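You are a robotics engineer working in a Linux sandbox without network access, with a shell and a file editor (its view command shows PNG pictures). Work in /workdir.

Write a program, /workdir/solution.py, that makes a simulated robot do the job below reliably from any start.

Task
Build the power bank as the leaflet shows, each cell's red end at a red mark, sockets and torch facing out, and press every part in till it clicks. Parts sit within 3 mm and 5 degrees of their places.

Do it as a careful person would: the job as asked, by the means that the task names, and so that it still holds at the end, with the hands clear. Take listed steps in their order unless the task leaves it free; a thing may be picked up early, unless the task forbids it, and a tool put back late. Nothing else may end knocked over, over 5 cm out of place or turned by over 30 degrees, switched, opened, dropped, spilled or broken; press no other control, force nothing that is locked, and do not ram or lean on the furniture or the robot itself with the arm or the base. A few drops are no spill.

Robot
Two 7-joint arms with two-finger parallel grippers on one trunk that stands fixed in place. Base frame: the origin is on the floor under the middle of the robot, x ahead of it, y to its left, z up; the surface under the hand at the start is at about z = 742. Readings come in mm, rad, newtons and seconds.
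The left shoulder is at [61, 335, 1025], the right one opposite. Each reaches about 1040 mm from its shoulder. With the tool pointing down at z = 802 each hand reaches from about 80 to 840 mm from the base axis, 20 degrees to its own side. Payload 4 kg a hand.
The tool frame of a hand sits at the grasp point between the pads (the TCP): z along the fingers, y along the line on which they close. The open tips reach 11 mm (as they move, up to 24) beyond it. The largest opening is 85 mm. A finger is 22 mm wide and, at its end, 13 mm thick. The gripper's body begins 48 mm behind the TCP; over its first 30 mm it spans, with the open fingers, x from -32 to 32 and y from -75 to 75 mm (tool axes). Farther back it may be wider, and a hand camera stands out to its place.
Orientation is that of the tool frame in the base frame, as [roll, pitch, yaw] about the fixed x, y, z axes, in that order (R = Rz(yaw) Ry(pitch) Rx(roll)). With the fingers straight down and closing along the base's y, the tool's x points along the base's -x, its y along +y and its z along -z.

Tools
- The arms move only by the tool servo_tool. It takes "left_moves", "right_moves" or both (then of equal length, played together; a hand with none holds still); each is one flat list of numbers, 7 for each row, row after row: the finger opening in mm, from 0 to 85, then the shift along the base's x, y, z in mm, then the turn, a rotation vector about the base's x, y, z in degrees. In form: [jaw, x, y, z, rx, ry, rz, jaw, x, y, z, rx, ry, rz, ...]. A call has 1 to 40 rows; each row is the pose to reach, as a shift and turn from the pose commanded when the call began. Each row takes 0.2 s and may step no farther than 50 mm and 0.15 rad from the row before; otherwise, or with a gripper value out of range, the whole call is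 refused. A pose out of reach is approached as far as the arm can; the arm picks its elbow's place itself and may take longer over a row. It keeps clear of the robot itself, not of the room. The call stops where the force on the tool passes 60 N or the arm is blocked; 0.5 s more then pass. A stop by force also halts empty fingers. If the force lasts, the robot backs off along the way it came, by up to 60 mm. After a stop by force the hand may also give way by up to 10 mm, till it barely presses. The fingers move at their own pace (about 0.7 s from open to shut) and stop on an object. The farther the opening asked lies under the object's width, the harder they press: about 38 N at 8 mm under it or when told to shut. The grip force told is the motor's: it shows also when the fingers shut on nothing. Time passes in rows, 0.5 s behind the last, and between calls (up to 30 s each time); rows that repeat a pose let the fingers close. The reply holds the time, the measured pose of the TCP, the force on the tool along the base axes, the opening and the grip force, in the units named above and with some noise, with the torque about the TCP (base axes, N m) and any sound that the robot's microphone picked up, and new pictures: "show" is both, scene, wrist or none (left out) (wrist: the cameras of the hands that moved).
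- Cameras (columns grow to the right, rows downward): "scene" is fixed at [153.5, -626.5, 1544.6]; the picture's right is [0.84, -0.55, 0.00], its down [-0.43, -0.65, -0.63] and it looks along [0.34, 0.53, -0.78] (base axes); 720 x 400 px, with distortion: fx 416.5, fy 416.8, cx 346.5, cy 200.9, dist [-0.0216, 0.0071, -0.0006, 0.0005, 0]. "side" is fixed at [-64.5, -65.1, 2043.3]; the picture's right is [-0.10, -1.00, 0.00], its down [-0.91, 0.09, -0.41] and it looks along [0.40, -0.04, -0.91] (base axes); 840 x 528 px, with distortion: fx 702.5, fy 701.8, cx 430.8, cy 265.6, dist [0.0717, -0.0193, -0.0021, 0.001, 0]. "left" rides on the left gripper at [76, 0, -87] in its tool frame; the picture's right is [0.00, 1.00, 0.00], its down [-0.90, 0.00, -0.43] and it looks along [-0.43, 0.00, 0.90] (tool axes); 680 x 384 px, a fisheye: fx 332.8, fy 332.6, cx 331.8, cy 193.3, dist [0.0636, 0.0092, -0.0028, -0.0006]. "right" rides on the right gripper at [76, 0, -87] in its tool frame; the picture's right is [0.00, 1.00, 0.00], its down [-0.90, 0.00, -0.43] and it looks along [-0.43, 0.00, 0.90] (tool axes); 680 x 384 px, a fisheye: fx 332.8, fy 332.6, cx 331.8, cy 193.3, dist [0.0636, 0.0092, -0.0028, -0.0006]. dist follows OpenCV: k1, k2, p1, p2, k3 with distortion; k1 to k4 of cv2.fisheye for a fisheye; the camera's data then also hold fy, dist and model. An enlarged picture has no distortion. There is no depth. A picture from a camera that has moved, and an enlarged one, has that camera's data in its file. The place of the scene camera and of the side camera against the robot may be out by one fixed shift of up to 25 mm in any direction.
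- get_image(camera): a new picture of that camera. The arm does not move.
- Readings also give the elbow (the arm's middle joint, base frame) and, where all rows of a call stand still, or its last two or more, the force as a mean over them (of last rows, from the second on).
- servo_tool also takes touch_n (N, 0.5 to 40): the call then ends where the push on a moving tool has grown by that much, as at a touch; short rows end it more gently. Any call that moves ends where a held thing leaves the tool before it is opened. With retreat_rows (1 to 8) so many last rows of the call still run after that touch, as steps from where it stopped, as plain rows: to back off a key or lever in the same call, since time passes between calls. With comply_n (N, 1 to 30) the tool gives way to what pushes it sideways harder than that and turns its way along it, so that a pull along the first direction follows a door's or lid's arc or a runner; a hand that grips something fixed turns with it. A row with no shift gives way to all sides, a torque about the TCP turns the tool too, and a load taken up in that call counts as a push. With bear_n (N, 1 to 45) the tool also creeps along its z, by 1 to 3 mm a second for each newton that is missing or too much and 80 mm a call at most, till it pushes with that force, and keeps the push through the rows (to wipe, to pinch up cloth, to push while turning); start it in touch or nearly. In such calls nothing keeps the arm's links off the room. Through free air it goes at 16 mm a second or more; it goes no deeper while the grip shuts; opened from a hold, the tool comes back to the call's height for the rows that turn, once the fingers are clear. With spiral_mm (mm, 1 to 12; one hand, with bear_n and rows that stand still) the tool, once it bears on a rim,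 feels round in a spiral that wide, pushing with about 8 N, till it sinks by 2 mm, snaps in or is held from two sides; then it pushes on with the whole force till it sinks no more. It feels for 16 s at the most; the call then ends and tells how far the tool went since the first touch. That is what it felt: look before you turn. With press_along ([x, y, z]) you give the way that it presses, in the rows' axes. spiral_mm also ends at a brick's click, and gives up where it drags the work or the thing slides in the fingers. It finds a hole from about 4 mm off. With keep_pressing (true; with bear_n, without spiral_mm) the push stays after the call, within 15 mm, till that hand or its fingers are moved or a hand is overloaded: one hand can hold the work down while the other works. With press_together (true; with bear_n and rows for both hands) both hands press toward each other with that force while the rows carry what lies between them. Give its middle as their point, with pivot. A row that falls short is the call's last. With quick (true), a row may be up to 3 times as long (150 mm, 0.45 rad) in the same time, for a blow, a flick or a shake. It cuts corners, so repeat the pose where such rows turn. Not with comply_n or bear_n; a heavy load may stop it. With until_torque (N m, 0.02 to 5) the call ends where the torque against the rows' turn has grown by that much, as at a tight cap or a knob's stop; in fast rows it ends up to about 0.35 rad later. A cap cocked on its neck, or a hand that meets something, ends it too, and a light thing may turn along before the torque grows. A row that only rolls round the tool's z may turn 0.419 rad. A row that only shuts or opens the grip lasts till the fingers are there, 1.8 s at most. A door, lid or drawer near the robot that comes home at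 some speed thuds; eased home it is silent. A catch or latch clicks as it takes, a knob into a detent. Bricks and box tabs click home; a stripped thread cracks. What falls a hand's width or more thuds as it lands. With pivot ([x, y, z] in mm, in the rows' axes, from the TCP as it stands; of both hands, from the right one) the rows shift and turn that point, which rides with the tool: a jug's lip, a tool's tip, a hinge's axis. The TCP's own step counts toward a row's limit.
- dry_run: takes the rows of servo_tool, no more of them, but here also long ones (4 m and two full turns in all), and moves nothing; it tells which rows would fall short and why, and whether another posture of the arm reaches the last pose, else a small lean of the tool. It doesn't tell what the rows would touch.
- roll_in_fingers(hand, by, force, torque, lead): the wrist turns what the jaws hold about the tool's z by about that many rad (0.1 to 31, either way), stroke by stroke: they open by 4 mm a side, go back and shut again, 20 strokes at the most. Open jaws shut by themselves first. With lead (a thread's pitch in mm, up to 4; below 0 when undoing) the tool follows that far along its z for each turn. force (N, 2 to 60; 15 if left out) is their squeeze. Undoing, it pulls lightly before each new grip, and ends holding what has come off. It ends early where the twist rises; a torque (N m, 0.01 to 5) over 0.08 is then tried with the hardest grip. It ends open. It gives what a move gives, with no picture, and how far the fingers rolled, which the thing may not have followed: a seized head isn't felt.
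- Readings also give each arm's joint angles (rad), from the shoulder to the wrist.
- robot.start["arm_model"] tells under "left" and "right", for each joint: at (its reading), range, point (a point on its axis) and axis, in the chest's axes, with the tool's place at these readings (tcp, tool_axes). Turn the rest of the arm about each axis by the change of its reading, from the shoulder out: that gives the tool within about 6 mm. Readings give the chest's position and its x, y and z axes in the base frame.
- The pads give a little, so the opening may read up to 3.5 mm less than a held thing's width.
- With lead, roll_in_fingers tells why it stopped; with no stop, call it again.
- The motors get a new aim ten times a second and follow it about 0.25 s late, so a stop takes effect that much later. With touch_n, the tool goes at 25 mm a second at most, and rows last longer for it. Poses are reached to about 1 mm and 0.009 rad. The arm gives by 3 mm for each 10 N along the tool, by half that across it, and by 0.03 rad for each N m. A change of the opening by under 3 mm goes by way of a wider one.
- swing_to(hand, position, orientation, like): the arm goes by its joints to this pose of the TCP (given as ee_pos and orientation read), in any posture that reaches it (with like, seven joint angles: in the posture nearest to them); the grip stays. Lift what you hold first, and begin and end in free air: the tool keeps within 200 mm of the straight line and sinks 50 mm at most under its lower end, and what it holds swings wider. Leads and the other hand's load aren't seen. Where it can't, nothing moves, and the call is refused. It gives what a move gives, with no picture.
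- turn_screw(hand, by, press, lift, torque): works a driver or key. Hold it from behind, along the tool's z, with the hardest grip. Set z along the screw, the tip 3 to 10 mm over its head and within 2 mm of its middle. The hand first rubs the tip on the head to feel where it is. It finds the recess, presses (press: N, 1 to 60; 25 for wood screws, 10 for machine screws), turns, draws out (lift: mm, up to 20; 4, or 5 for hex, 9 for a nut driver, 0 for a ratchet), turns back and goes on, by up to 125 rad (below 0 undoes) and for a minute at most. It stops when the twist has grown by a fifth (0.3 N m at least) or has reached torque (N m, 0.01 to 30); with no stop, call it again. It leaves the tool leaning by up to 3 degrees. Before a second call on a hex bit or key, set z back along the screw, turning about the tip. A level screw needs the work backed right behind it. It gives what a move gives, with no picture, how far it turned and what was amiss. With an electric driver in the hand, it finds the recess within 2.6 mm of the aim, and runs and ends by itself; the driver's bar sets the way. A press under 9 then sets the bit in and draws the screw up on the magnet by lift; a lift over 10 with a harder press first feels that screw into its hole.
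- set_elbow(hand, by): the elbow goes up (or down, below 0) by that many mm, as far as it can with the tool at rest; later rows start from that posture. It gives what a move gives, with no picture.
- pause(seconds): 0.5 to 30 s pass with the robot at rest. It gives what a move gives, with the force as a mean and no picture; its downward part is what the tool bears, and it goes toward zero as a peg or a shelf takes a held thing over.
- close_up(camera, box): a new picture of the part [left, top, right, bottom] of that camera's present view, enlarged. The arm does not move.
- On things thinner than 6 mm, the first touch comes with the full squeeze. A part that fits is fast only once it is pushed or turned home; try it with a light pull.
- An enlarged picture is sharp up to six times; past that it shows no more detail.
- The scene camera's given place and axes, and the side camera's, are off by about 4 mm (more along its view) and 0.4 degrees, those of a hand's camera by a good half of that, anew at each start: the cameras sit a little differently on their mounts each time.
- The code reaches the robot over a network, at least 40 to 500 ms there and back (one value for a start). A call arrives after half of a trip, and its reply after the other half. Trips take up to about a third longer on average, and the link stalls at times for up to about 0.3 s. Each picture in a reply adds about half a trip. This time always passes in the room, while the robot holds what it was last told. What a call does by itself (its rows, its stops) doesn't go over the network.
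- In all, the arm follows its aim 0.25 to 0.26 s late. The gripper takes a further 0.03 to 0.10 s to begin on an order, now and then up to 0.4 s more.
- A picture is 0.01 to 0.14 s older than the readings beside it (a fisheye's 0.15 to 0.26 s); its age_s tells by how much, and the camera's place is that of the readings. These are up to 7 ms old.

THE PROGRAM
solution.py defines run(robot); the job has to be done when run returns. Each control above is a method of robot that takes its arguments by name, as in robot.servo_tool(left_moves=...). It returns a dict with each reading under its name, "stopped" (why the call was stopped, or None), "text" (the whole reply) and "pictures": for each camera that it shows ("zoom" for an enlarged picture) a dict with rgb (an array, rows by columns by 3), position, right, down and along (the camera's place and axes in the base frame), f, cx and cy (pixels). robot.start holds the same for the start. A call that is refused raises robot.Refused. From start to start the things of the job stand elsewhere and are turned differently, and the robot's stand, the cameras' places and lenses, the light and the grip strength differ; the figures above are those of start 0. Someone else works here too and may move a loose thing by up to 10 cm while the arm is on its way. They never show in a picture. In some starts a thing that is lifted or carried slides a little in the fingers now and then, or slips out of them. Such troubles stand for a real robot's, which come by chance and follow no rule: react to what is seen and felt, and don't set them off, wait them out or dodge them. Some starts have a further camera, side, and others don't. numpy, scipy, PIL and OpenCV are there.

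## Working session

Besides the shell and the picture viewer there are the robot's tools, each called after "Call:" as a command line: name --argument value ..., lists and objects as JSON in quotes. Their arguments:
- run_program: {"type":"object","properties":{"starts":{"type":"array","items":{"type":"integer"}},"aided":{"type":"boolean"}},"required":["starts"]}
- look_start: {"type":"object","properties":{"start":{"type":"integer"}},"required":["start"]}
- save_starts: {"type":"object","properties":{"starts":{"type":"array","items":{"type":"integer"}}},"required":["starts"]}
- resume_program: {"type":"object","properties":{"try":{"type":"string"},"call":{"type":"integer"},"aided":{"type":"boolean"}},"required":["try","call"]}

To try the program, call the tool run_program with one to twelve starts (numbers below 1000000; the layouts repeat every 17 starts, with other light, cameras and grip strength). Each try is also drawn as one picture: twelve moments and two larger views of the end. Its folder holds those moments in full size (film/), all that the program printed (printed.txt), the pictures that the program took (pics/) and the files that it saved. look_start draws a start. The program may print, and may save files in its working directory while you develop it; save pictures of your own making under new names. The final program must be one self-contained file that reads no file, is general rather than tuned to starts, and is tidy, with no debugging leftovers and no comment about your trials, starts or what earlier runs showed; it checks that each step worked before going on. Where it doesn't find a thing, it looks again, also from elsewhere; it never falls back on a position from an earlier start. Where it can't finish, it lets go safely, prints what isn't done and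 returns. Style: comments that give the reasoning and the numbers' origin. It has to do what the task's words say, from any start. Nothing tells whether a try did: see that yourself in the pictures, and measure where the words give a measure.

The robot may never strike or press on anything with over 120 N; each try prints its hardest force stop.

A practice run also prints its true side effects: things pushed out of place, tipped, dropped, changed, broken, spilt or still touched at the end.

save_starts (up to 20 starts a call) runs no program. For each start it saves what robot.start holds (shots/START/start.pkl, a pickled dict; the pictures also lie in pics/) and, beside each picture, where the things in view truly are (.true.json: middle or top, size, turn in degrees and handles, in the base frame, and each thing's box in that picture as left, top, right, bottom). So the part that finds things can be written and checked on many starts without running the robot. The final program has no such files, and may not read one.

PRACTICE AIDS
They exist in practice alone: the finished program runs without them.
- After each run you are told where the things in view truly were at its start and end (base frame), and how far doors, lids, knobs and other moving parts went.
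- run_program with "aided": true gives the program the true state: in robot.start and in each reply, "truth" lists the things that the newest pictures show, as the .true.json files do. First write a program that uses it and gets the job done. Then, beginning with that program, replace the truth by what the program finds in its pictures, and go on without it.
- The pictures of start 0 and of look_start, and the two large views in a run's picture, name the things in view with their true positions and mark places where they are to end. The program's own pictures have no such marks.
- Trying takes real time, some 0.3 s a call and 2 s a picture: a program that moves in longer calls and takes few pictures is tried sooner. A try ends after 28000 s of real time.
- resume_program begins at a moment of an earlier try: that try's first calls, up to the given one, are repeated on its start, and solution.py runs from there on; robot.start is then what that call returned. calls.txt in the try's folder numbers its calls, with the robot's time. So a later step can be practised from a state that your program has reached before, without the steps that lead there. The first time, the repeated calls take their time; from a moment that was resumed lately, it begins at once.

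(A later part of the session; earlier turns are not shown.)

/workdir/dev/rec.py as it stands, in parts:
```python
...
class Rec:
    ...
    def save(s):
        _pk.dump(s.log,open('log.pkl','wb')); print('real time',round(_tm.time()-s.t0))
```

```bash
cd /workdir; cat runs/005_start0/printed.txt
```

```text
left [ 450  330 1050] [447.3, 327.8, 1049.4] None
right [ 600 -350  850] [600.3, -348.5, 849.1] None
  err [-0.3 -1.5  0.9] [ 0.07 -0.28  0.03]
  err [ 0.1  0.1 -0.6] [0.01 0.25 0.08]
  err [ 0.   0.1 -0.4] [0.05 0.14 0.08]
  err [ 0.4  1.3 -0.5] [0.01 0.25 0.08]
  err [-0.4  0.3  0.7] [-0.26 -0.22  0.08]
clock: 9.8
left_ee_pos: [447.4, 327.7, 1049.4]
left_orientation: [3.141, 0.0, 3.142]
left_force: [-0.6, -0.6, -0.2]
left_mean force: [-0.04, 0.14, 0.11]
left_moment: [0.0, 0.0, 0.01]
left_opening: 85.2
left_gripper_force: 0.1
left_joint angles: [-0.342, 0.227, -0.433, 1.613, 0.098, 1.323, 3.035]
left_elbow: [143.1, 367.6, 1434.8]
right_ee_pos: [600.4, -350.2, 849.3]
right_orientation: [3.136, -0.002, -2.794]
right_force: [0.6, 0.2, -0.1]
right_mean force: [-0.11, 0.11, -0.03]
right_moment: [-0.01, 0.0, 0.0]
right_opening: 85.3
right_gripper_force: 0.0
right_joint angles: [0.485, 0.927, 1.021, 1.461, -0.817, 1.22, -2.147]
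right_elbow: [366.9, -178.1, 1269.6]
chest position: [0.2, 0.0, 1024.7]
chest axes: [[1.0, 0.0, 0.0], [0.0, 1.0, 0.0], [0.0, 0.0, 1.0]]
[600.4, -350.2, 849.3]
right [ 600 -350  775] [599.8, -348.5, 775.0] None
TOUCH 0 0.2 [598.8, -350.0, 766.0] [0.0, 0.5, 0.2] stopped in row 12 (right hand): the force on the tool changed by as much as was asked; the commanded pose now lies on the row's line, as far along as the tool got
clock: 17.0
left_ee_pos: [447.3, 327.7, 1049.4]
left_orientation: [3.141, 0.0, 3.142]
left_force: [-0.3, 0.2, 0.1]
left_moment: [0.01, 0.01, -0.01]
left_opening: 85.2
left_gripper_force: 0.0
left_joint angles: [-0.342, 0.227, -0.433, 1.613, 0.098, 1.323, 3.035]
left_elbow: [143.1, 367.6, 1434.8]
right_ee_pos: [598.8, -350.0, 766.0]
right_orientation: [-3.136, -0.006, -2.786]
right_force: [0.0, 0.5, 0.2]
right_moment: [0.03, -0.03, -0.01]
right_opening: 0.2
right_gripper_force: 21.2
right_joint angles: [0.468, 1.045, 0.948, 1.525, -0.923, 1.066, -2.073]
right_elbow: [391.6, -171.6, 1232.0]
right joints allow a turn about the tool's z of: [1.047, -6.283]
chest position: [0.2, 0.0, 1024.7]
chest axes: [[1.0, 0.0, 0.0], [0.0, 1.0, 0.0], [0.0, 0.0, 1.0]]
stopped in row 12 (right hand): the force on the tool changed by as much as was asked; the commanded pose now lies on the row's line, as far along as the tool got
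    [599.5, -349.2, 765.9] [0.8, -0.2, 0.3]
    [599.5, -349.3, 765.8] [-2.0, 1.3, 3.8]
    [599.5, -349.3, 765.7] [-2.8, 0.3, 7.0]
right [ 600 -350  775] [599.1, -349.9, 775.1] None
TOUCH 10 10.2 [599.3, -350.4, 766.3] [0.1, 0.0, 1.3] stopped in row 11 (right hand): the force on the tool changed by as much as was asked; the commanded pose now lies on the row's line, as far along as the tool got
    [599.4, -350.4, 766.3] [-0.3, -0.3, 0.3]
    [599.4, -350.4, 766.2] [-1.9, 0.5, 4.1]
    [599.4, -350.4, 766.2] [-1.8, 0.0, 4.5]
right [ 600 -350  775] [600.4, -349.4, 774.8] None
TOUCH 18 18.2 [599.7, -349.1, 766.2] [-0.2, -0.3, -0.1] stopped in row 11 (right hand): the force on the tool changed by as much as was asked; the commanded pose now lies on the row's line, as far along as the tool got
    [600.6, -349.8, 766.3] [0.5, -0.4, 0.6]
    [600.6, -349.8, 766.3] [-1.5, 0.5, 3.9]
    [600.6, -349.8, 766.2] [-1.8, 0.6, 7.1]
right [ 600 -350  775] [599.0, -350.7, 775.5] None
TOUCH 30 30.0 [600.1, -350.8, 765.7] [-0.9, -0.7, -0.3] stopped in row 11 (right hand): the force on the tool changed by as much as was asked; the commanded pose now lies on the row's line, as far along as the tool got
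    [600.2, -350.8, 765.7] [0.4, 0.2, 1.2]
    [599.7, -351.8, 765.3] [-1.5, -0.4, 4.0]
    [599.7, -351.8, 765.3] [-3.1, 0.6, 7.2]
right [ 600 -350  775] [600.1, -349.0, 774.6] None
TOUCH 40 40.3 [600.4, -349.5, 764.4] [-0.5, 0.0, 0.5] stopped in row 14 (right hand): the force on the tool changed by as much as was asked; the commanded pose now lies on the row's line, as far along as the tool got
    [600.5, -349.5, 764.4] [0.6, 1.0, 0.2]
    [600.5, -349.5, 764.3] [-0.5, 0.6, 3.4]
    [600.5, -349.6, 764.3] [-3.3, 0.6, 7.4]
right [ 600 -350  775] [599.5, -349.8, 775.2] None
TOUCH 51 51.1 [600.1, -349.8, 762.8] [-1.3, 0.7, 0.3] stopped in row 15 (right hand): the force on the tool changed by as much as was asked; the commanded pose now lies on the row's line, as far along as the tool got
    [600.4, -349.8, 762.8] [0.0, 0.3, 0.9]
    [600.4, -349.8, 762.7] [0.5, -1.5, 3.7]
    [600.4, -349.8, 762.7] [-0.9, 0.1, 6.5]
right [ 600 -350  775] [599.6, -349.6, 775.0] None
TOUCH 65 64.8 [599.9, -349.8, 759.6] [-0.5, 0.5, 0.9] stopped in row 18 (right hand): the force on the tool changed by as much as was asked; the commanded pose now lies on the row's line, as far along as the tool got
    [599.9, -349.8, 759.6] [0.0, 0.3, -0.3]
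    [599.9, -349.8, 759.5] [-2.7, 0.3, 4.4]
    [600.0, -350.0, 759.3] [-3.9, 0.8, 7.0]
right [ 600 -350  775] [600.3, -350.5, 775.6] None
TOUCH 75 74.7 [600.4, -350.2, 756.6] [-0.4, 0.2, 0.6] stopped in row 21 (right hand): the force on the tool changed by as much as was asked; the commanded pose now lies on the row's line, as far along as the tool got
    [600.4, -350.2, 756.6] [-0.2, -0.1, -0.9]
    [600.4, -350.2, 756.5] [-0.7, -1.4, 3.5]
    [600.3, -350.1, 756.4] [-0.8, -0.5, 7.5]
right [ 600 -350  775] [599.7, -348.7, 775.4] None
TOUCH 85 84.5 [601.5, -349.8, 752.9] [0.0, -0.1, 1.2] stopped in row 26 (right hand): the force on the tool changed by as much as was asked; the commanded pose now lies on the row's line, as far along as the tool got
    [601.5, -349.7, 752.9] [-0.2, -0.2, 0.1]
    [601.5, -349.9, 752.6] [0.3, -0.2, 2.8]
    [601.5, -349.8, 752.4] [-0.8, -0.7, 6.5]
right [ 600 -300  900] [601.1, -301.7, 900.0] None
right [ 561. -115.  860.] [558.4, -111.2, 858.7] None
[0.956, 0.939, 1.077, 1.443, -0.841, 1.258, -2.934]
cal0_0_0 1.94 times; it has an f, cx and cy of its own (680, 680, 3)
right [563. -97. 831.] [564.8, -98.7, 831.8] None
[0.88, 0.922, 0.874, 1.419, -0.735, 1.145, -2.257]
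cal45_0_0 1.93 times; it has an f, cx and cy of its own (680, 680, 3)
right [545. -99. 860.] [544.6, -99.5, 859.6] None
[0.846, 0.799, 0.73, 1.463, -0.564, 1.1, -1.576]
cal90_0_0 1.93 times; it has an f, cx and cy of its own (680, 680, 3)
right [527. -97. 831.] [527.4, -98.1, 831.7] None
[0.77, 0.766, 0.527, 1.543, -0.438, 0.955, -0.901]
cal135_0_0 1.93 times; it has an f, cx and cy of its own (680, 680, 3)
right [ 529. -115.  860.] [528.5, -115.7, 859.8] None
[0.618, 0.679, 0.318, 1.543, -0.246, 0.956, -0.218]
cal180_0_0 1.93 times; it has an f, cx and cy of its own (680, 680, 3)
right [ 565. -115.  859.] [565.0, -113.3, 858.3] None
[0.37, 0.991, 0.075, 0.923, -0.168, 1.566, -0.291]
cal180_-20_0 1.94 times; it has an f, cx and cy of its own (680, 680, 3)
right [ 534. -126.  860.] [534.7, -127.2, 859.9] None
[0.349, 0.677, -0.084, 1.524, 0.061, 0.944, 0.335]
cal225_0_0 1.93 times; it has an f, cx and cy of its own (680, 680, 3)
right [ 545. -131.  860.] [545.7, -131.4, 860.7] None
[0.215, 0.71, -0.291, 1.487, 0.23, 0.974, 1.0]
cal270_0_0 1.93 times; it has an f, cx and cy of its own (680, 680, 3)
right [ 542. -154.  854.] [541.8, -153.4, 853.0] None
[0.037, 0.735, -0.18, 1.518, -0.274, 0.977, 0.342]
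cal200_0_20 1.94 times; it has an f, cx and cy of its own (680, 680, 3)
right [562. -80. 854.] [561.7, -80.5, 853.7] None
[0.625, 1.051, 0.358, 0.838, -0.199, 1.625, -1.234]
cal130_0_-20 1.93 times; it has an f, cx and cy of its own (680, 680, 3)
right [ 535. -133.  859.] [534.4, -132.3, 859.9] None
[0.543, 0.578, 0.435, 1.861, -0.846, 0.679, -1.639]
cal60_-20_0 1.93 times; it has an f, cx and cy of its own (680, 680, 3)
right [577. -96. 854.] [577.8, -96.9, 853.3] None
[0.744, 1.025, 0.787, 1.035, -0.586, 1.503, -2.695]
cal30_12_0 1.93 times; it has an f, cx and cy of its own (680, 680, 3)
right hand would fall short: row 1, 2 (row 1: joint 6, 7 at its end (1 is at the shoulder); short by 1.0 mm and 0.838 rad; no clear posture reaches the last pose from here)
{'stopped': None, 'text': 'every row is in reach', 'every row is in reach': '', 'truth': [{'name': 'blue bottom shell', 'centre': [385.0, -175.0, 751.0], 'size': [148.0, 51.0, 18.0], 'yaw': -150.0, 'tilt': 0, 'foot_top_z': [742.0, 760.0]}, {'name': 'green cell', 'centre': [398.0, 325.0, 749.0], 'size': [65.0, 18.0, 18.0], 'yaw': -3.0, 'tilt': 177, 'foot_top_z': [740.0, 759.0]}, {'name': 'green cell', 'centre': [467.0, 191.0, 755.0], 'size': [65.0, 18.0, 18.0], 'yaw': 77.0, 'tilt': 87, 'foot_top_z': [746.0, 765.0]}, {'name': 'green cell', 'centre': [522.0, 180.0, 758.0], 'size': [65.0, 18.0, 18.0], 'yaw': 148.0, 'tilt': 0, 'foot_top_z': [749.0, 767.0]}, {'name': 'green cell', 'centre': [629.0, 131.0, 751.0], 'size': [65.0, 18.0, 18.0], 'yaw': -113.0, 'tilt': 0, 'foot_top_z': [742.0, 760.0]}, {'name': 'grey cell deck', 'centre': [510.0, -110.0, 756.0], 'size': [148.0, 51.0, 28.0], 'yaw': -90.0, 'tilt': 0, 'foot_top_z': [742.0, 770.0]}, {'name': 'green cell', 'centre': [365.0, 139.0, 757.0], 'size': [65.0, 18.0, 18.0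], 'yaw': -28.0, 'tilt': 10, 'foot_top_z': [743.0, 772.0]}, {'name': 'green cell', 'centre': [424.0, 111.0, 755.0], 'size': [65.0, 18.0, 18.0], 'yaw': -103.0, 'tilt': 0, 'foot_top_z': [746.0, 764.0]}, {'name': 'green cell', 'centre': [473.0, 100.0, 755.0], 'size': [65.0, 18.0, 18.0], 'yaw': -103.0, 'tilt': 0, 'foot_top_z': [746.0, 764.0]}, {'name': 'green cell', 'centre': [521.0, 89.0, 755.0], 'size': [65.0, 18.0, 18.0], 'yaw': 77.0, 'tilt': 0, 'foot_top_z': [746.0, 764.0]}, {'name': 'white board deck', 'centre': [596.0, -121.0, 751.0], 'size': [148.0, 51.0, 18.0], 'yaw': -89.0, 'tilt': 0, 'foot_top_z': [742.0, 760.0]}, {'name': 'green charger board', 'centre': [392.0, -451.0, 747.0], 'size': [76.0, 36.0, 11.0], 'yaw': -134.0, 'tilt': 0, 'foot_top_z': [742.0, 753.0]}, {'name': 'black socket block', 'centre': [482.0, -447.0, 747.0], 'size': [18.0, 30.0, 11.0], 'yaw': 51.0, 'tilt': 0, 'foot_top_z': [742.0, 753.0]}, {'name': 'yellow torch', 'centre': [503.0, -214.0, 748.0], 'size': [16.0, 24.0, 12.0], 'yaw': -10.0, 'tilt': 0, 'foot_top_z': [742.0, 754.0]}, {'name': 'charge display', 'centre': [338.0, -269.0, 747.0], 'size': [32.0, 21.0, 10.0], 'yaw': -103.0, 'tilt': 0, 'foot_top_z': [742.0, 752.0]}, {'name': 'blue top shell', 'centre': [494.0, -336.0, 752.0], 'size': [148.0, 51.0, 20.0], 'yaw': 158.0, 'tilt': 0, 'foot_top_z': [742.0, 762.0]}], 'pictures': {}}
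real time 103
```

```bash
cd /workdir; cat > tmp/a.py <<'E'
import pickle,numpy as np
from scipy.spatial.transform import Rotation as Rot
np.set_printoptions(precision=2,suppress=True,linewidth=160)
L=pickle.load(open('runs/005_start0/log.pkl','rb'))
for n,k,r in L:
    if 'right' in r.get('pictures',{}):
        p=r['pictures']['right'];R=Rot.from_euler('xyz',r['right_orientation']).as_matrix()
        C=np.c_[p['right'],p['down'],p['along']]
        print(n,R.T@(p['position']-r['right_ee_pos']),np.degrees(Rot.from_matrix(R.T@C).as_euler('xyz')),round(r.get('real',0),1))
    if 'zoom' in r.get('pictures',{}): print('   zoom',r['pictures']['zoom']['position']-p['position'],round(r['real'],1),[k for k in r if k!='truth'])
prev=None
for n,k,r in L:
    if n=='servo_tool' and 'right_moves' in k:
        m=np.array(k['right_moves']).reshape(-1,7)
        if prev is not None and not r['stopped'] and abs(m[-1,1:]).max()<3: print(len(m),m[-1,1:4],np.array(r['right_ee_pos'])-prev, round(r['real'],2))
    if 'right_ee_pos' in r: prev=np.array(r['right_ee_pos'])
print([ (n,len(k.get('right_moves',[]))//7,round(r['real'],1)) for n,k,r in L[1:30]])
E
python3 tmp/a.py
```

```text
start [ 75.73  -0.03 -86.25] [-25.41  -0.    90.02] 0
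servo_tool [ 75.54   0.09 -86.03] [-25.48   0.    90.04] 1.7
   zoom [0. 0. 0.] 1.2 ['stopped', 'text', '1.94 times; it has an f, cx and cy of its own', 'pictures', 'real']
servo_tool [ 75.66  -0.2  -86.3 ] [-25.49   0.1   89.97] 1.5
   zoom [ 0.   0.  -0.1] 1.1 ['stopped', 'text', '1.93 times; it has an f, cx and cy of its own', 'pictures', 'real']
servo_tool [ 75.67   0.02 -86.15] [-25.51   0.04  90.  ] 1.4
   zoom [ 0.   0.  -0.1] 1.2 ['stopped', 'text', '1.93 times; it has an f, cx and cy of its own', 'pictures', 'real']
servo_tool [ 75.9    0.09 -85.95] [-25.59  -0.02  89.99] 1.7
   zoom [0. 0. 0.] 1.2 ['stopped', 'text', '1.93 times; it has an f, cx and cy of its own', 'pictures', 'real']
servo_tool [ 75.7    0.02 -86.  ] [-25.45  -0.07  90.03] 1.9
   zoom [ 0.   0.  -0.1] 1.2 ['stopped', 'text', '1.93 times; it has an f, cx and cy of its own', 'pictures', 'real']
servo_tool [ 75.9   -0.29 -86.15] [-25.45  -0.01  89.92] 1.8
   zoom [0.1 0.  0. ] 1.4 ['stopped', 'text', '1.94 times; it has an f, cx and cy of its own', 'pictures', 'real']
servo_tool [ 75.73   0.02 -86.6 ] [-25.41  -0.    90.04] 1.9
   zoom [ 0.   0.  -0.1] 1.2 ['stopped', 'text', '1.93 times; it has an f, cx and cy of its own', 'pictures', 'real']
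servo_tool [ 75.8    0.32 -86.2 ] [-25.39  -0.05  89.96] 1.8
   zoom [0. 0. 0.] 1.2 ['stopped', 'text', '1.93 times; it has an f, cx and cy of its own', 'pictures', 'real']
servo_tool [ 75.65   0.29 -86.42] [-25.42  -0.05  90.  ] 1.5
   zoom [0. 0. 0.] 1.2 ['stopped', 'text', '1.94 times; it has an f, cx and cy of its own', 'pictures', 'real']
servo_tool [ 75.35  -0.47 -86.23] [-25.52   0.    89.92] 2.2
   zoom [0.  0.  0.1] 1.3 ['stopped', 'text', '1.93 times; it has an f, cx and cy of its own', 'pictures', 'real']
servo_tool [ 75.88   0.16 -86.36] [-25.48   0.04  90.06] 1.4
   zoom [0. 0. 0.] 1.2 ['stopped', 'text', '1.93 times; it has an f, cx and cy of its own', 'pictures', 'real']
servo_tool [ 75.66   0.23 -86.04] [-25.45   0.06  90.05] 1.6
   zoom [0. 0. 0.] 1.1 ['stopped', 'text', '1.93 times; it has an f, cx and cy of its own', 'pictures', 'real']
2 [-0.3 -1.5  0.9] [-0.4 -1.6  1.5] 0.44
2 [ 0.1  0.1 -0.6] [ 0.1  0.  -0.2] 0.68
2 [ 0.   0.1 -0.4] [-0.4 -1.2  0.1] 0.42
2 [ 0.4  1.3 -0.5] [ 0.8  1.  -1.2] 0.39
3 [0 0 0] [ 0.1 -0.1  0.3] 0.52
3 [ 0  0 -2] [ 0.  -0.1 -0.1] 0.54
3 [ 0  0 -2] [ 0.   0.  -0.1] 0.53
3 [0 0 0] [ 0.1 -0.1  0.1] 0.73
3 [ 0  0 -2] [ 0.   0.  -0.1] 0.72
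3 [ 0  0 -2] [0. 0. 0.] 0.49
3 [0 0 0] [ 0.1 -0.1  0.3] 0.54
3 [ 0  0 -2] [0. 0. 0.] 0.55
3 [ 0  0 -2] [ 0.   0.  -0.1] 0.85
3 [0 0 0] [0.1 0.  0. ] 0.56
3 [ 0  0 -2] [-0.5 -1.  -0.4] 0.5
3 [ 0  0 -2] [0. 0. 0.] 0.52
3 [0 0 0] [0.1 0.  0.2] 0.74
3 [ 0  0 -2] [ 0.   0.  -0.1] 0.74
3 [ 0  0 -2] [ 0.  -0.1  0. ] 0.54
3 [0 0 0] [0.1 0.1 0.2] 0.67
3 [ 0  0 -2] [ 0.   0.  -0.1] 0.56
3 [ 0  0 -2] [0. 0. 0.] 0.81
3 [0 0 0] [-0.1  0.   0.1] 0.51
3 [ 0  0 -2] [ 0.   0.  -0.1] 0.51
3 [ 0  0 -2] [ 0.1 -0.2 -0.2] 0.51
3 [0 0 0] [0.  0.1 0.1] 0.7
3 [ 0  0 -2] [ 0.   0.  -0.1] 0.49
3 [ 0  0 -2] [-0.1  0.1 -0.1] 0.51
2 [ 0.8  0.7 -2.6] [ 0.5  2.  -2.2] 0.42
3 [0 0 0] [0.2 0.  0.1] 0.69
3 [ 0  0 -2] [ 0.  -0.2 -0.3] 0.55
3 [ 0  0 -2] [ 0.   0.1 -0.2] 0.67
1 [0 0 0] [0. 0. 0.] 1.67
1 [0 0 0] [-0.1 -0.1 -0.1] 1.55
1 [0 0 0] [ 0.   0.  -0.2] 1.42
1 [0 0 0] [0.1 0.1 0.1] 1.7
1 [0 0 0] [-0.1  0.2 -0.1] 1.89
1 [0 0 0] [-0.2  0.1  0.1] 1.82
1 [0 0 0] [ 0.   0.3 -0.4] 1.87
1 [0 0 0] [-0.1  0.1  0.1] 1.78
1 [0 0 0] [ 0.   0.1 -0.2] 1.5
1 [0 0 0] [-0.1 -0.1  0.2] 2.19
1 [0 0 0] [ 0.1 -0.1 -0.3] 1.44
1 [0 0 0] [0.1 0.3 0.4] 1.63
[('servo_tool', 0, 1.0), ('servo_tool', 6, 0.7), ('servo_tool', 2, 0.4), ('servo_tool', 2, 0.7), ('servo_tool', 2, 0.4), ('servo_tool', 2, 0.4), ('pause', 0, 0.6), ('pause', 0, 0.6), ('servo_tool', 3, 0.8), ('servo_tool', 3, 0.5), ('servo_tool', 30, 1.1), ('pause', 0, 0.7), ('servo_tool', 3, 0.5), ('servo_tool', 3, 0.5), ('servo_tool', 2, 0.5), ('servo_tool', 2, 0.4), ('servo_tool', 3, 0.7), ('servo_tool', 30, 1.0), ('pause', 0, 0.4), ('servo_tool', 3, 0.7), ('servo_tool', 3, 0.5), ('servo_tool', 2, 0.4), ('servo_tool', 2, 0.4), ('servo_tool', 3, 0.5), ('servo_tool', 30, 1.3), ('pause', 0, 0.5), ('servo_tool', 3, 0.5), ('servo_tool', 3, 0.9), ('servo_tool', 2, 0.5)]
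```

```bash
cd /workdir; cat > dev/geo.py <<'E'
import pickle,numpy as np,cv2,glob,json
from scipy.spatial.transform import Rotation as Rot
from PIL import Image
np.set_printoptions(precision=2,suppress=True,linewidth=160)
def project(p,X):
    X=np.atleast_2d(X)-p['position']
    x,y,z=X@p['right'],X@p['down'],X@p['along']
    if p.get('model')=='fisheye':
        r=np.hypot(x,y)+1e-9;th=np.arctan2(r,z);k=p['dist']
        d=th*(1+k[0]*th**2+k[1]*th**4+k[2]*th**6+k[3]*th**8)
        return np.c_[p['cx']+p['f']*d*x/r,p['cy']+p['fy']*d*y/r]
    return np.c_[p['cx']+p['f']*x/z,p['cy']+p.get('fy',p['f'])*y/z]
def fix(p,m):
    p=dict(p);C=np.c_[p['right'],p['down'],p['along']]
    p['position']=p['position']+C@m[:3];C=C@Rot.from_rotvec(m[3:6]).as_matrix()
    p['right'],p['down'],p['along']=C.T
    return p
def rect(p,c,yaw,z,hx,hy,s):
    xs=(np.arange(int(2*hx*s))+.5)/s-hx; ys=hy-(np.arange(int(2*hy*s))+.5)/s
    X,Y=np.meshgrid(xs,ys);a=np.radians(yaw)
    W=np.stack([c[0]+X*np.cos(a)-Y*np.sin(a),c[1]+X*np.sin(a)+Y*np.cos(a),X*0+z],-1)
    uv=project(p,W.reshape(-1,3)).reshape(*X.shape,2).astype('f4')
    return cv2.remap(p['rgb'],uv[...,0],uv[...,1],cv2.INTER_CUBIC)
def grid(im,hx,hy,s,step=10):
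    im=im.copy();o=im.copy()
    for x in np.arange(-(hx//step)*step,hx,step):
        u=int(round((x+hx)*s-.5));cv2.line(o,(u,0),(u,im.shape[0]),(0,255,255),1);cv2.putText(im,str(int(x)),(u+2,10),0,.35,(255,255,0))
    for y in np.arange(-(hy//step)*step,hy,step):
        v=int(round((hy-y)*s-.5));cv2.line(o,(0,v),(im.shape[1],v),(0,255,255),1);cv2.putText(im,str(int(y)),(0,v-2),0,.35,(255,255,0))
    return cv2.addWeighted(im,.75,o,.25,0)
E
cat > tmp/ba.py <<'E'
import sys;sys.path.insert(0,'dev')
from geo import *
from scipy.optimize import least_squares
# bundle adjustment on corner features of the white deck (start 0) to learn the mount error
fs=sorted(glob.glob('runs/005_start0/cal*.pkl'));P=[pickle.load(open(f,'rb')) for f in fs]
c=[596,-121];s=5
m=np.zeros(6);z=754
for it in range(3):
    ims=[rect(fix(p,m),c,-89,z,80,32,s) for p in P]
    g=[cv2.GaussianBlur(i.astype('f4')[...,1]-.5*i[...,2].astype('f4')+.3*i[...,0],(0,0),1) for i in ims]
    k0=[i for i,f in enumerate(fs) if 'cal180_0_0' in f][0]
    pts=[(-17,0),(17,0),(-25,7),(-9,-7),(5,7),(29,-7),(-25,-7),(-9,7),(5,-7),(29,7)]
    obs=[]
    for j,(x,y) in enumerate(pts[2:]):
        u,v=int((x+80)*s),int((32-y)*s);t=g[k0][v-25:v+25,u-25:u+25]
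        for i in range(len(P)):
            w=g[i][v-55:v+55,u-55:u+55];r=cv2.matchTemplate(w,t,cv2.TM_CCOEFF_NORMED)
            _,mx,_,l=cv2.minMaxLoc(r)
            if mx<.9 or min(l)==0 or max(l)==60: continue
            a,b,d=r[l[1],l[0]-1:l[0]+2];du=l[0]-30+.5*(a-d)/(a-2*b+d)
            a,b,d=r[l[1]-1:l[1]+2,l[0]];dv=l[1]-30+.5*(a-d)/(a-2*b+d)
            X,Y=x+du/s,y-dv/s;an=np.radians(-89)
            W=[c[0]+X*np.cos(an)-Y*np.sin(an),c[1]+X*np.sin(an)+Y*np.cos(an),z]
            obs.append((i,j,project(fix(P[i],m),np.array(W))[0],W))
    W0=np.array([np.mean([o[3] for o in obs if o[1]==j],0) for j in range(8)])
    def res(q):
        Q=[fix(p,q[:6]) for p in P];W=np.c_[q[7:].reshape(-1,2),np.full(8,q[6])]
        return np.concatenate([project(Q[i],W[j])[0]-uv for i,j,uv,_ in obs])
    r=least_squares(res,np.r_[m,z,W0[:,:2].ravel()],loss='soft_l1',x_scale='jac');m=r.x[:6];z=r.x[6]
    print(len(obs),m[:3],np.degrees(m[3:]),z,r.fun.std())
for i in range(len(P)):
    e=r.fun.reshape(-1,2)[[k for k,o in enumerate(obs) if o[0]==i]]
    if len(e): print(fs[i][-16:],len(e),e.mean(0),e.std(0))
np.save('tmp/m0.npy',m)
Image.fromarray(np.vstack([np.hstack(ims[i:i+2]) for i in range(0,12,2)])).save('tmp/a.png')
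E
python3 tmp/ba.py
```

```text
Traceback (most recent call last):
  File "/workdir/tmp/ba.py", line 17, in <module>
    w=g[i][v-55:v+55,u-55:u+55];r=cv2.matchTemplate(w,t,cv2.TM_CCOEFF_NORMED)
                                  ~~~~~~~~~~~~~~~~~^^^^^^^^^^^^^^^^^^^^^^^^^^
cv2.error: OpenCV(4.12.0) /io/opencv/modules/imgproc/src/templmatch.cpp:1168: error: (-215:Assertion failed) (depth == CV_8U || depth == CV_32F) && type == _templ.type() && _img.dims() <= 2 in function 'matchTemplate'
```

View /workdir/tmp/a.png

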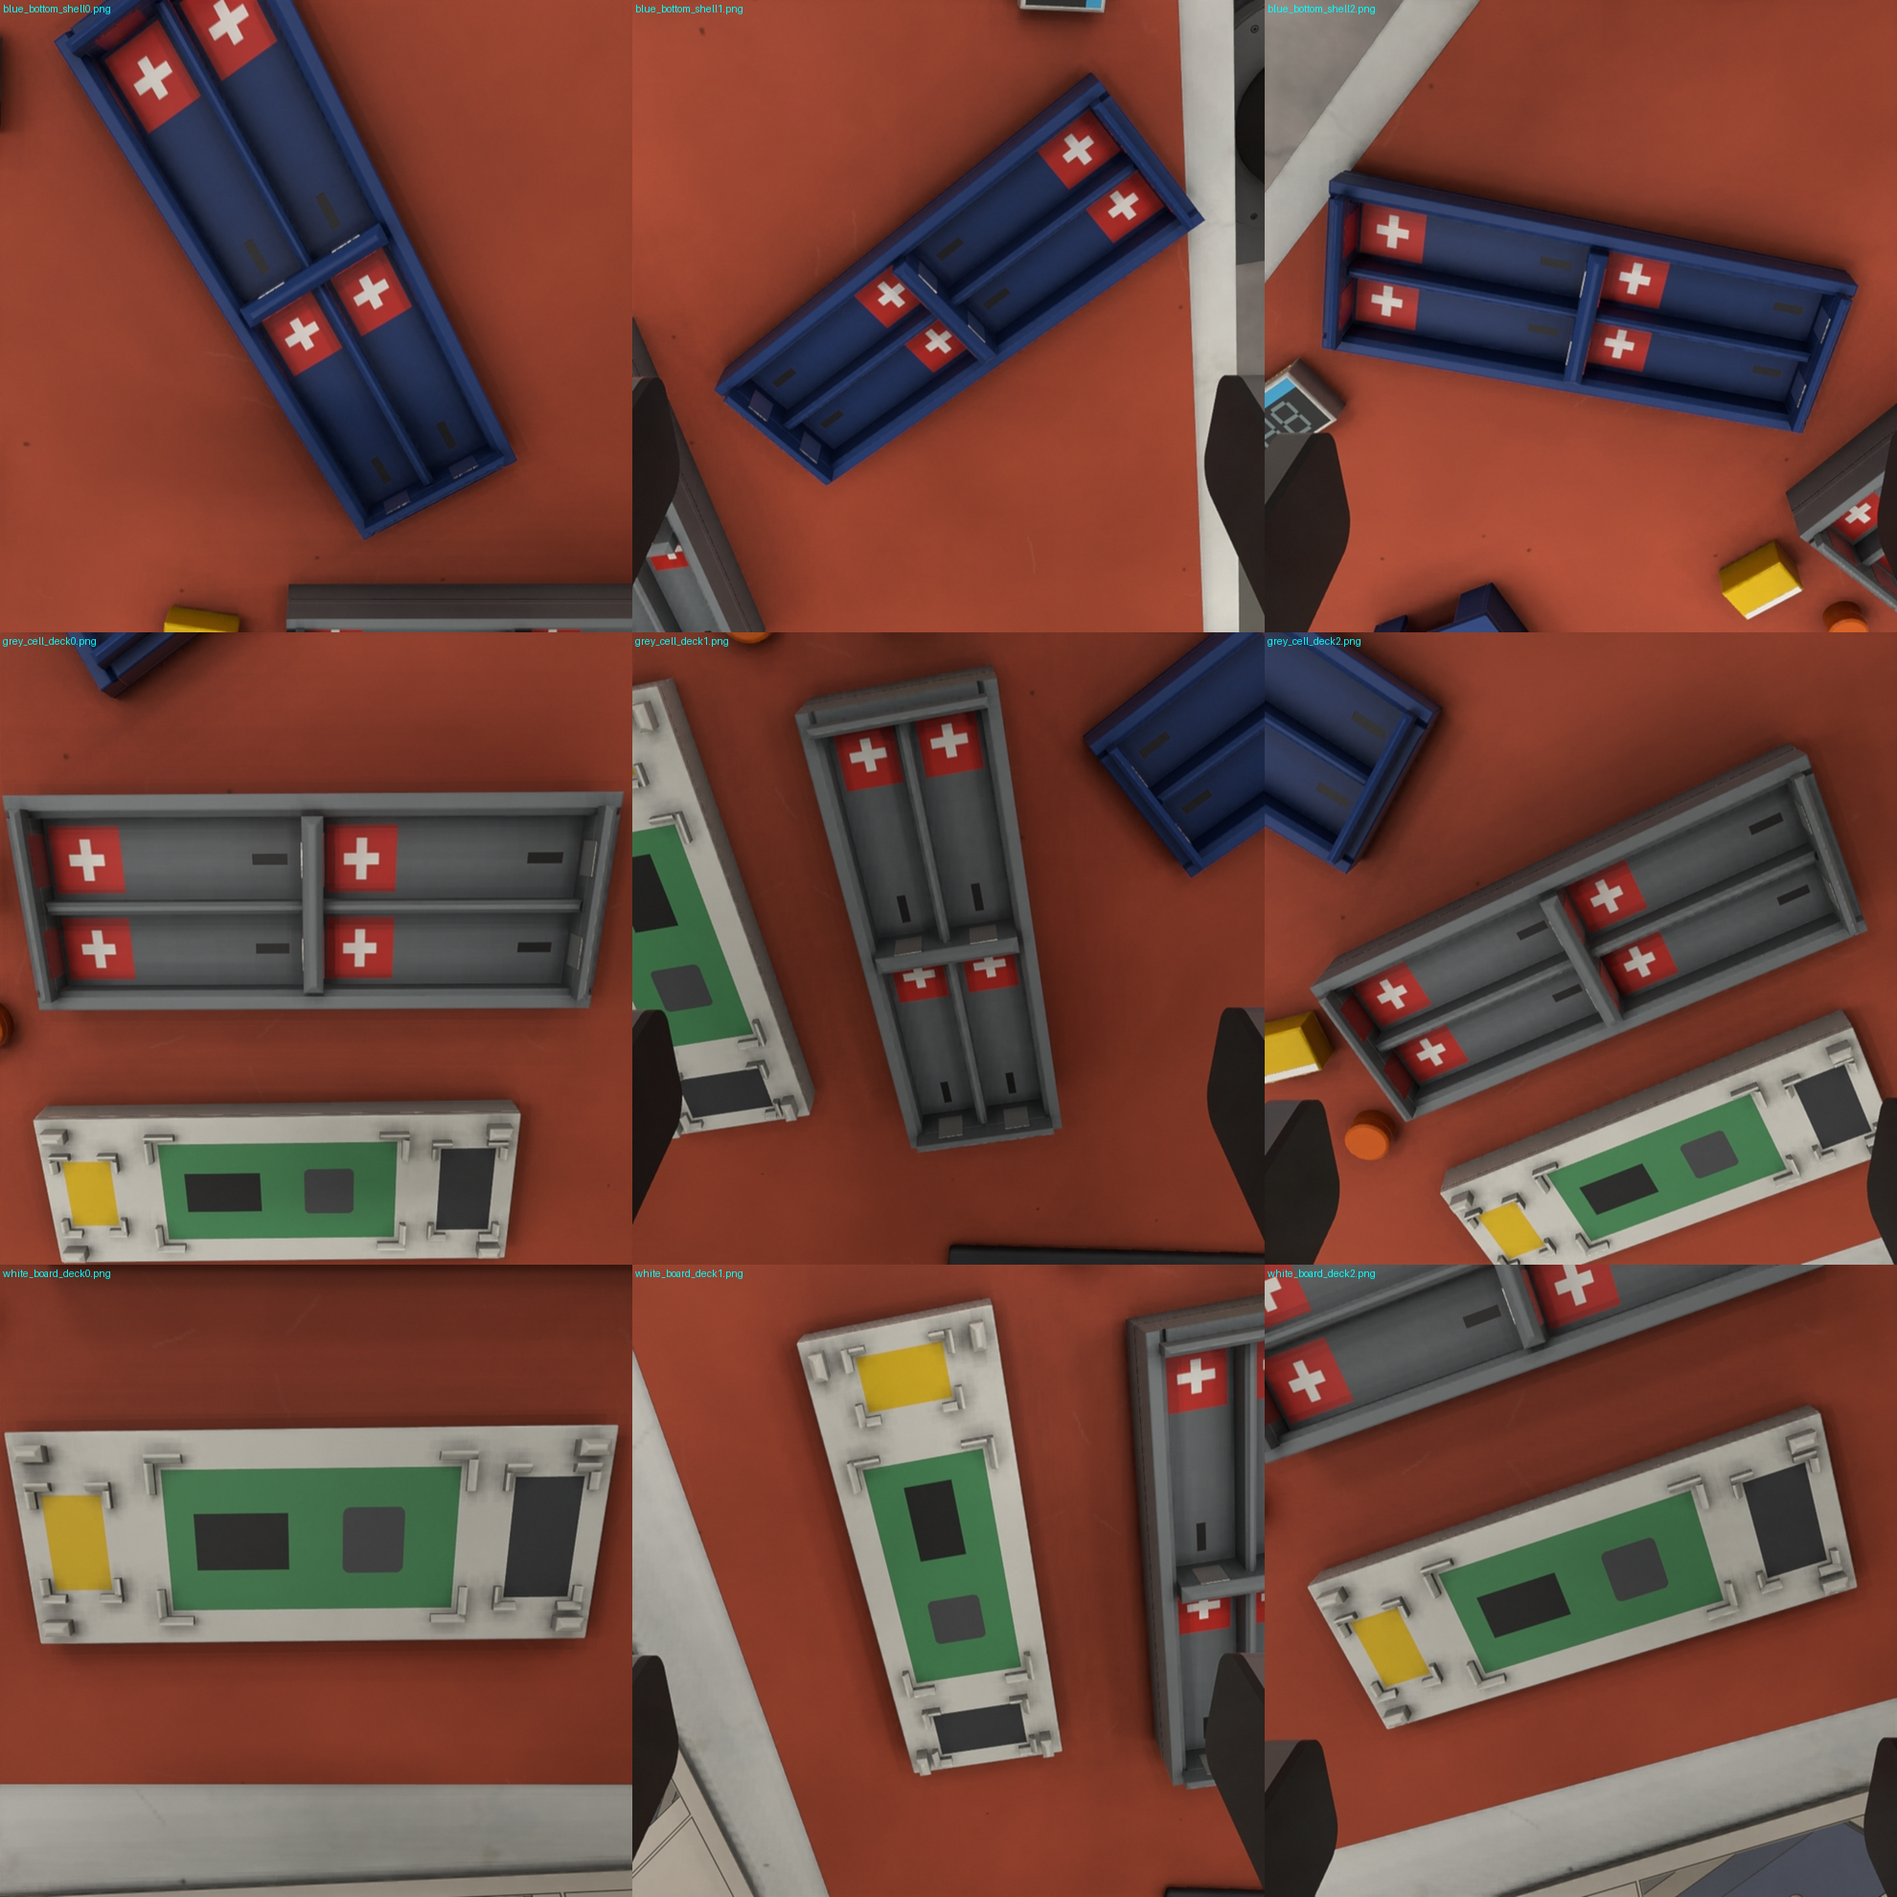

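```bash
cd /workdir; sed -i "s/,(0,0),1) for i in ims\]/,(0,0),1).astype('f4') for i in ims]/; s#np.vstack(\[np.hstack(ims\[i:i+2\]) for i in range(0,12,2)\])#np.vstack([np.hstack(ims[i:i+2]) for i in range(0,6,2)])#" tmp/ba.py; python3 tmp/ba.py
```

```text
96 [0.46 0.51 7.32] [-0.08  0.09 -0.03] 753.6034168434736 0.3654546354235033
96 [0.49 0.59 6.96] [-0.07  0.07  0.05] 753.5761444133775 0.36163375045501406
96 [0.49 0.59 6.91] [-0.07  0.07  0.05] 753.5746137076823 0.3625830859727823
rt0/cal0_0_0.pkl 8 [0.44 0.15] [0.1  0.09]
cal130_0_-20.pkl 8 [-0.05 -0.86] [0.05 0.04]
0/cal135_0_0.pkl 8 [-0.43  0.16] [0.08 0.09]
cal180_-20_0.pkl 8 [ 0.17 -0.03] [0.13 0.13]
0/cal180_0_0.pkl 8 [ 0.1  -0.46] [0.09 0.04]
/cal200_0_20.pkl 8 [-0.29  0.74] [0.21 0.11]
0/cal225_0_0.pkl 8 [0.08 0.02] [0.06 0.05]
0/cal270_0_0.pkl 8 [-0.49  0.13] [0.07 0.07]
0/cal30_12_0.pkl 8 [-0.28  0.32] [0.09 0.07]
t0/cal45_0_0.pkl 8 [0.65 0.02] [0.11 0.09]
/cal60_-20_0.pkl 8 [ 0.12 -0.12] [0.07 0.05]
t0/cal90_0_0.pkl 8 [ 0.13 -0.1 ] [0.02 0.06]
```

```bash
cd /workdir; cat > tmp/r.py <<'E'
import sys;sys.path.insert(0,'dev')
from geo import *
m=np.load('tmp/m0.npy')
def L(n): return fix(pickle.load(open(f'runs/004_start0/{n}.pkl','rb')),m)
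s=10
ims=[grid(rect(L(n),c,y,z,80,30,s),80,30,s) for n,c,y,z in [('white_board_deck0',[596,-121],-89,753.6),('grey_cell_deck0',[510,-110],-90,755),('blue_bottom_shell2',[385,-175],-150,745)]]
Image.fromarray(np.vstack(ims)).save('tmp/a.png')
E
python3 tmp/r.py
```

```text
(no output)
```

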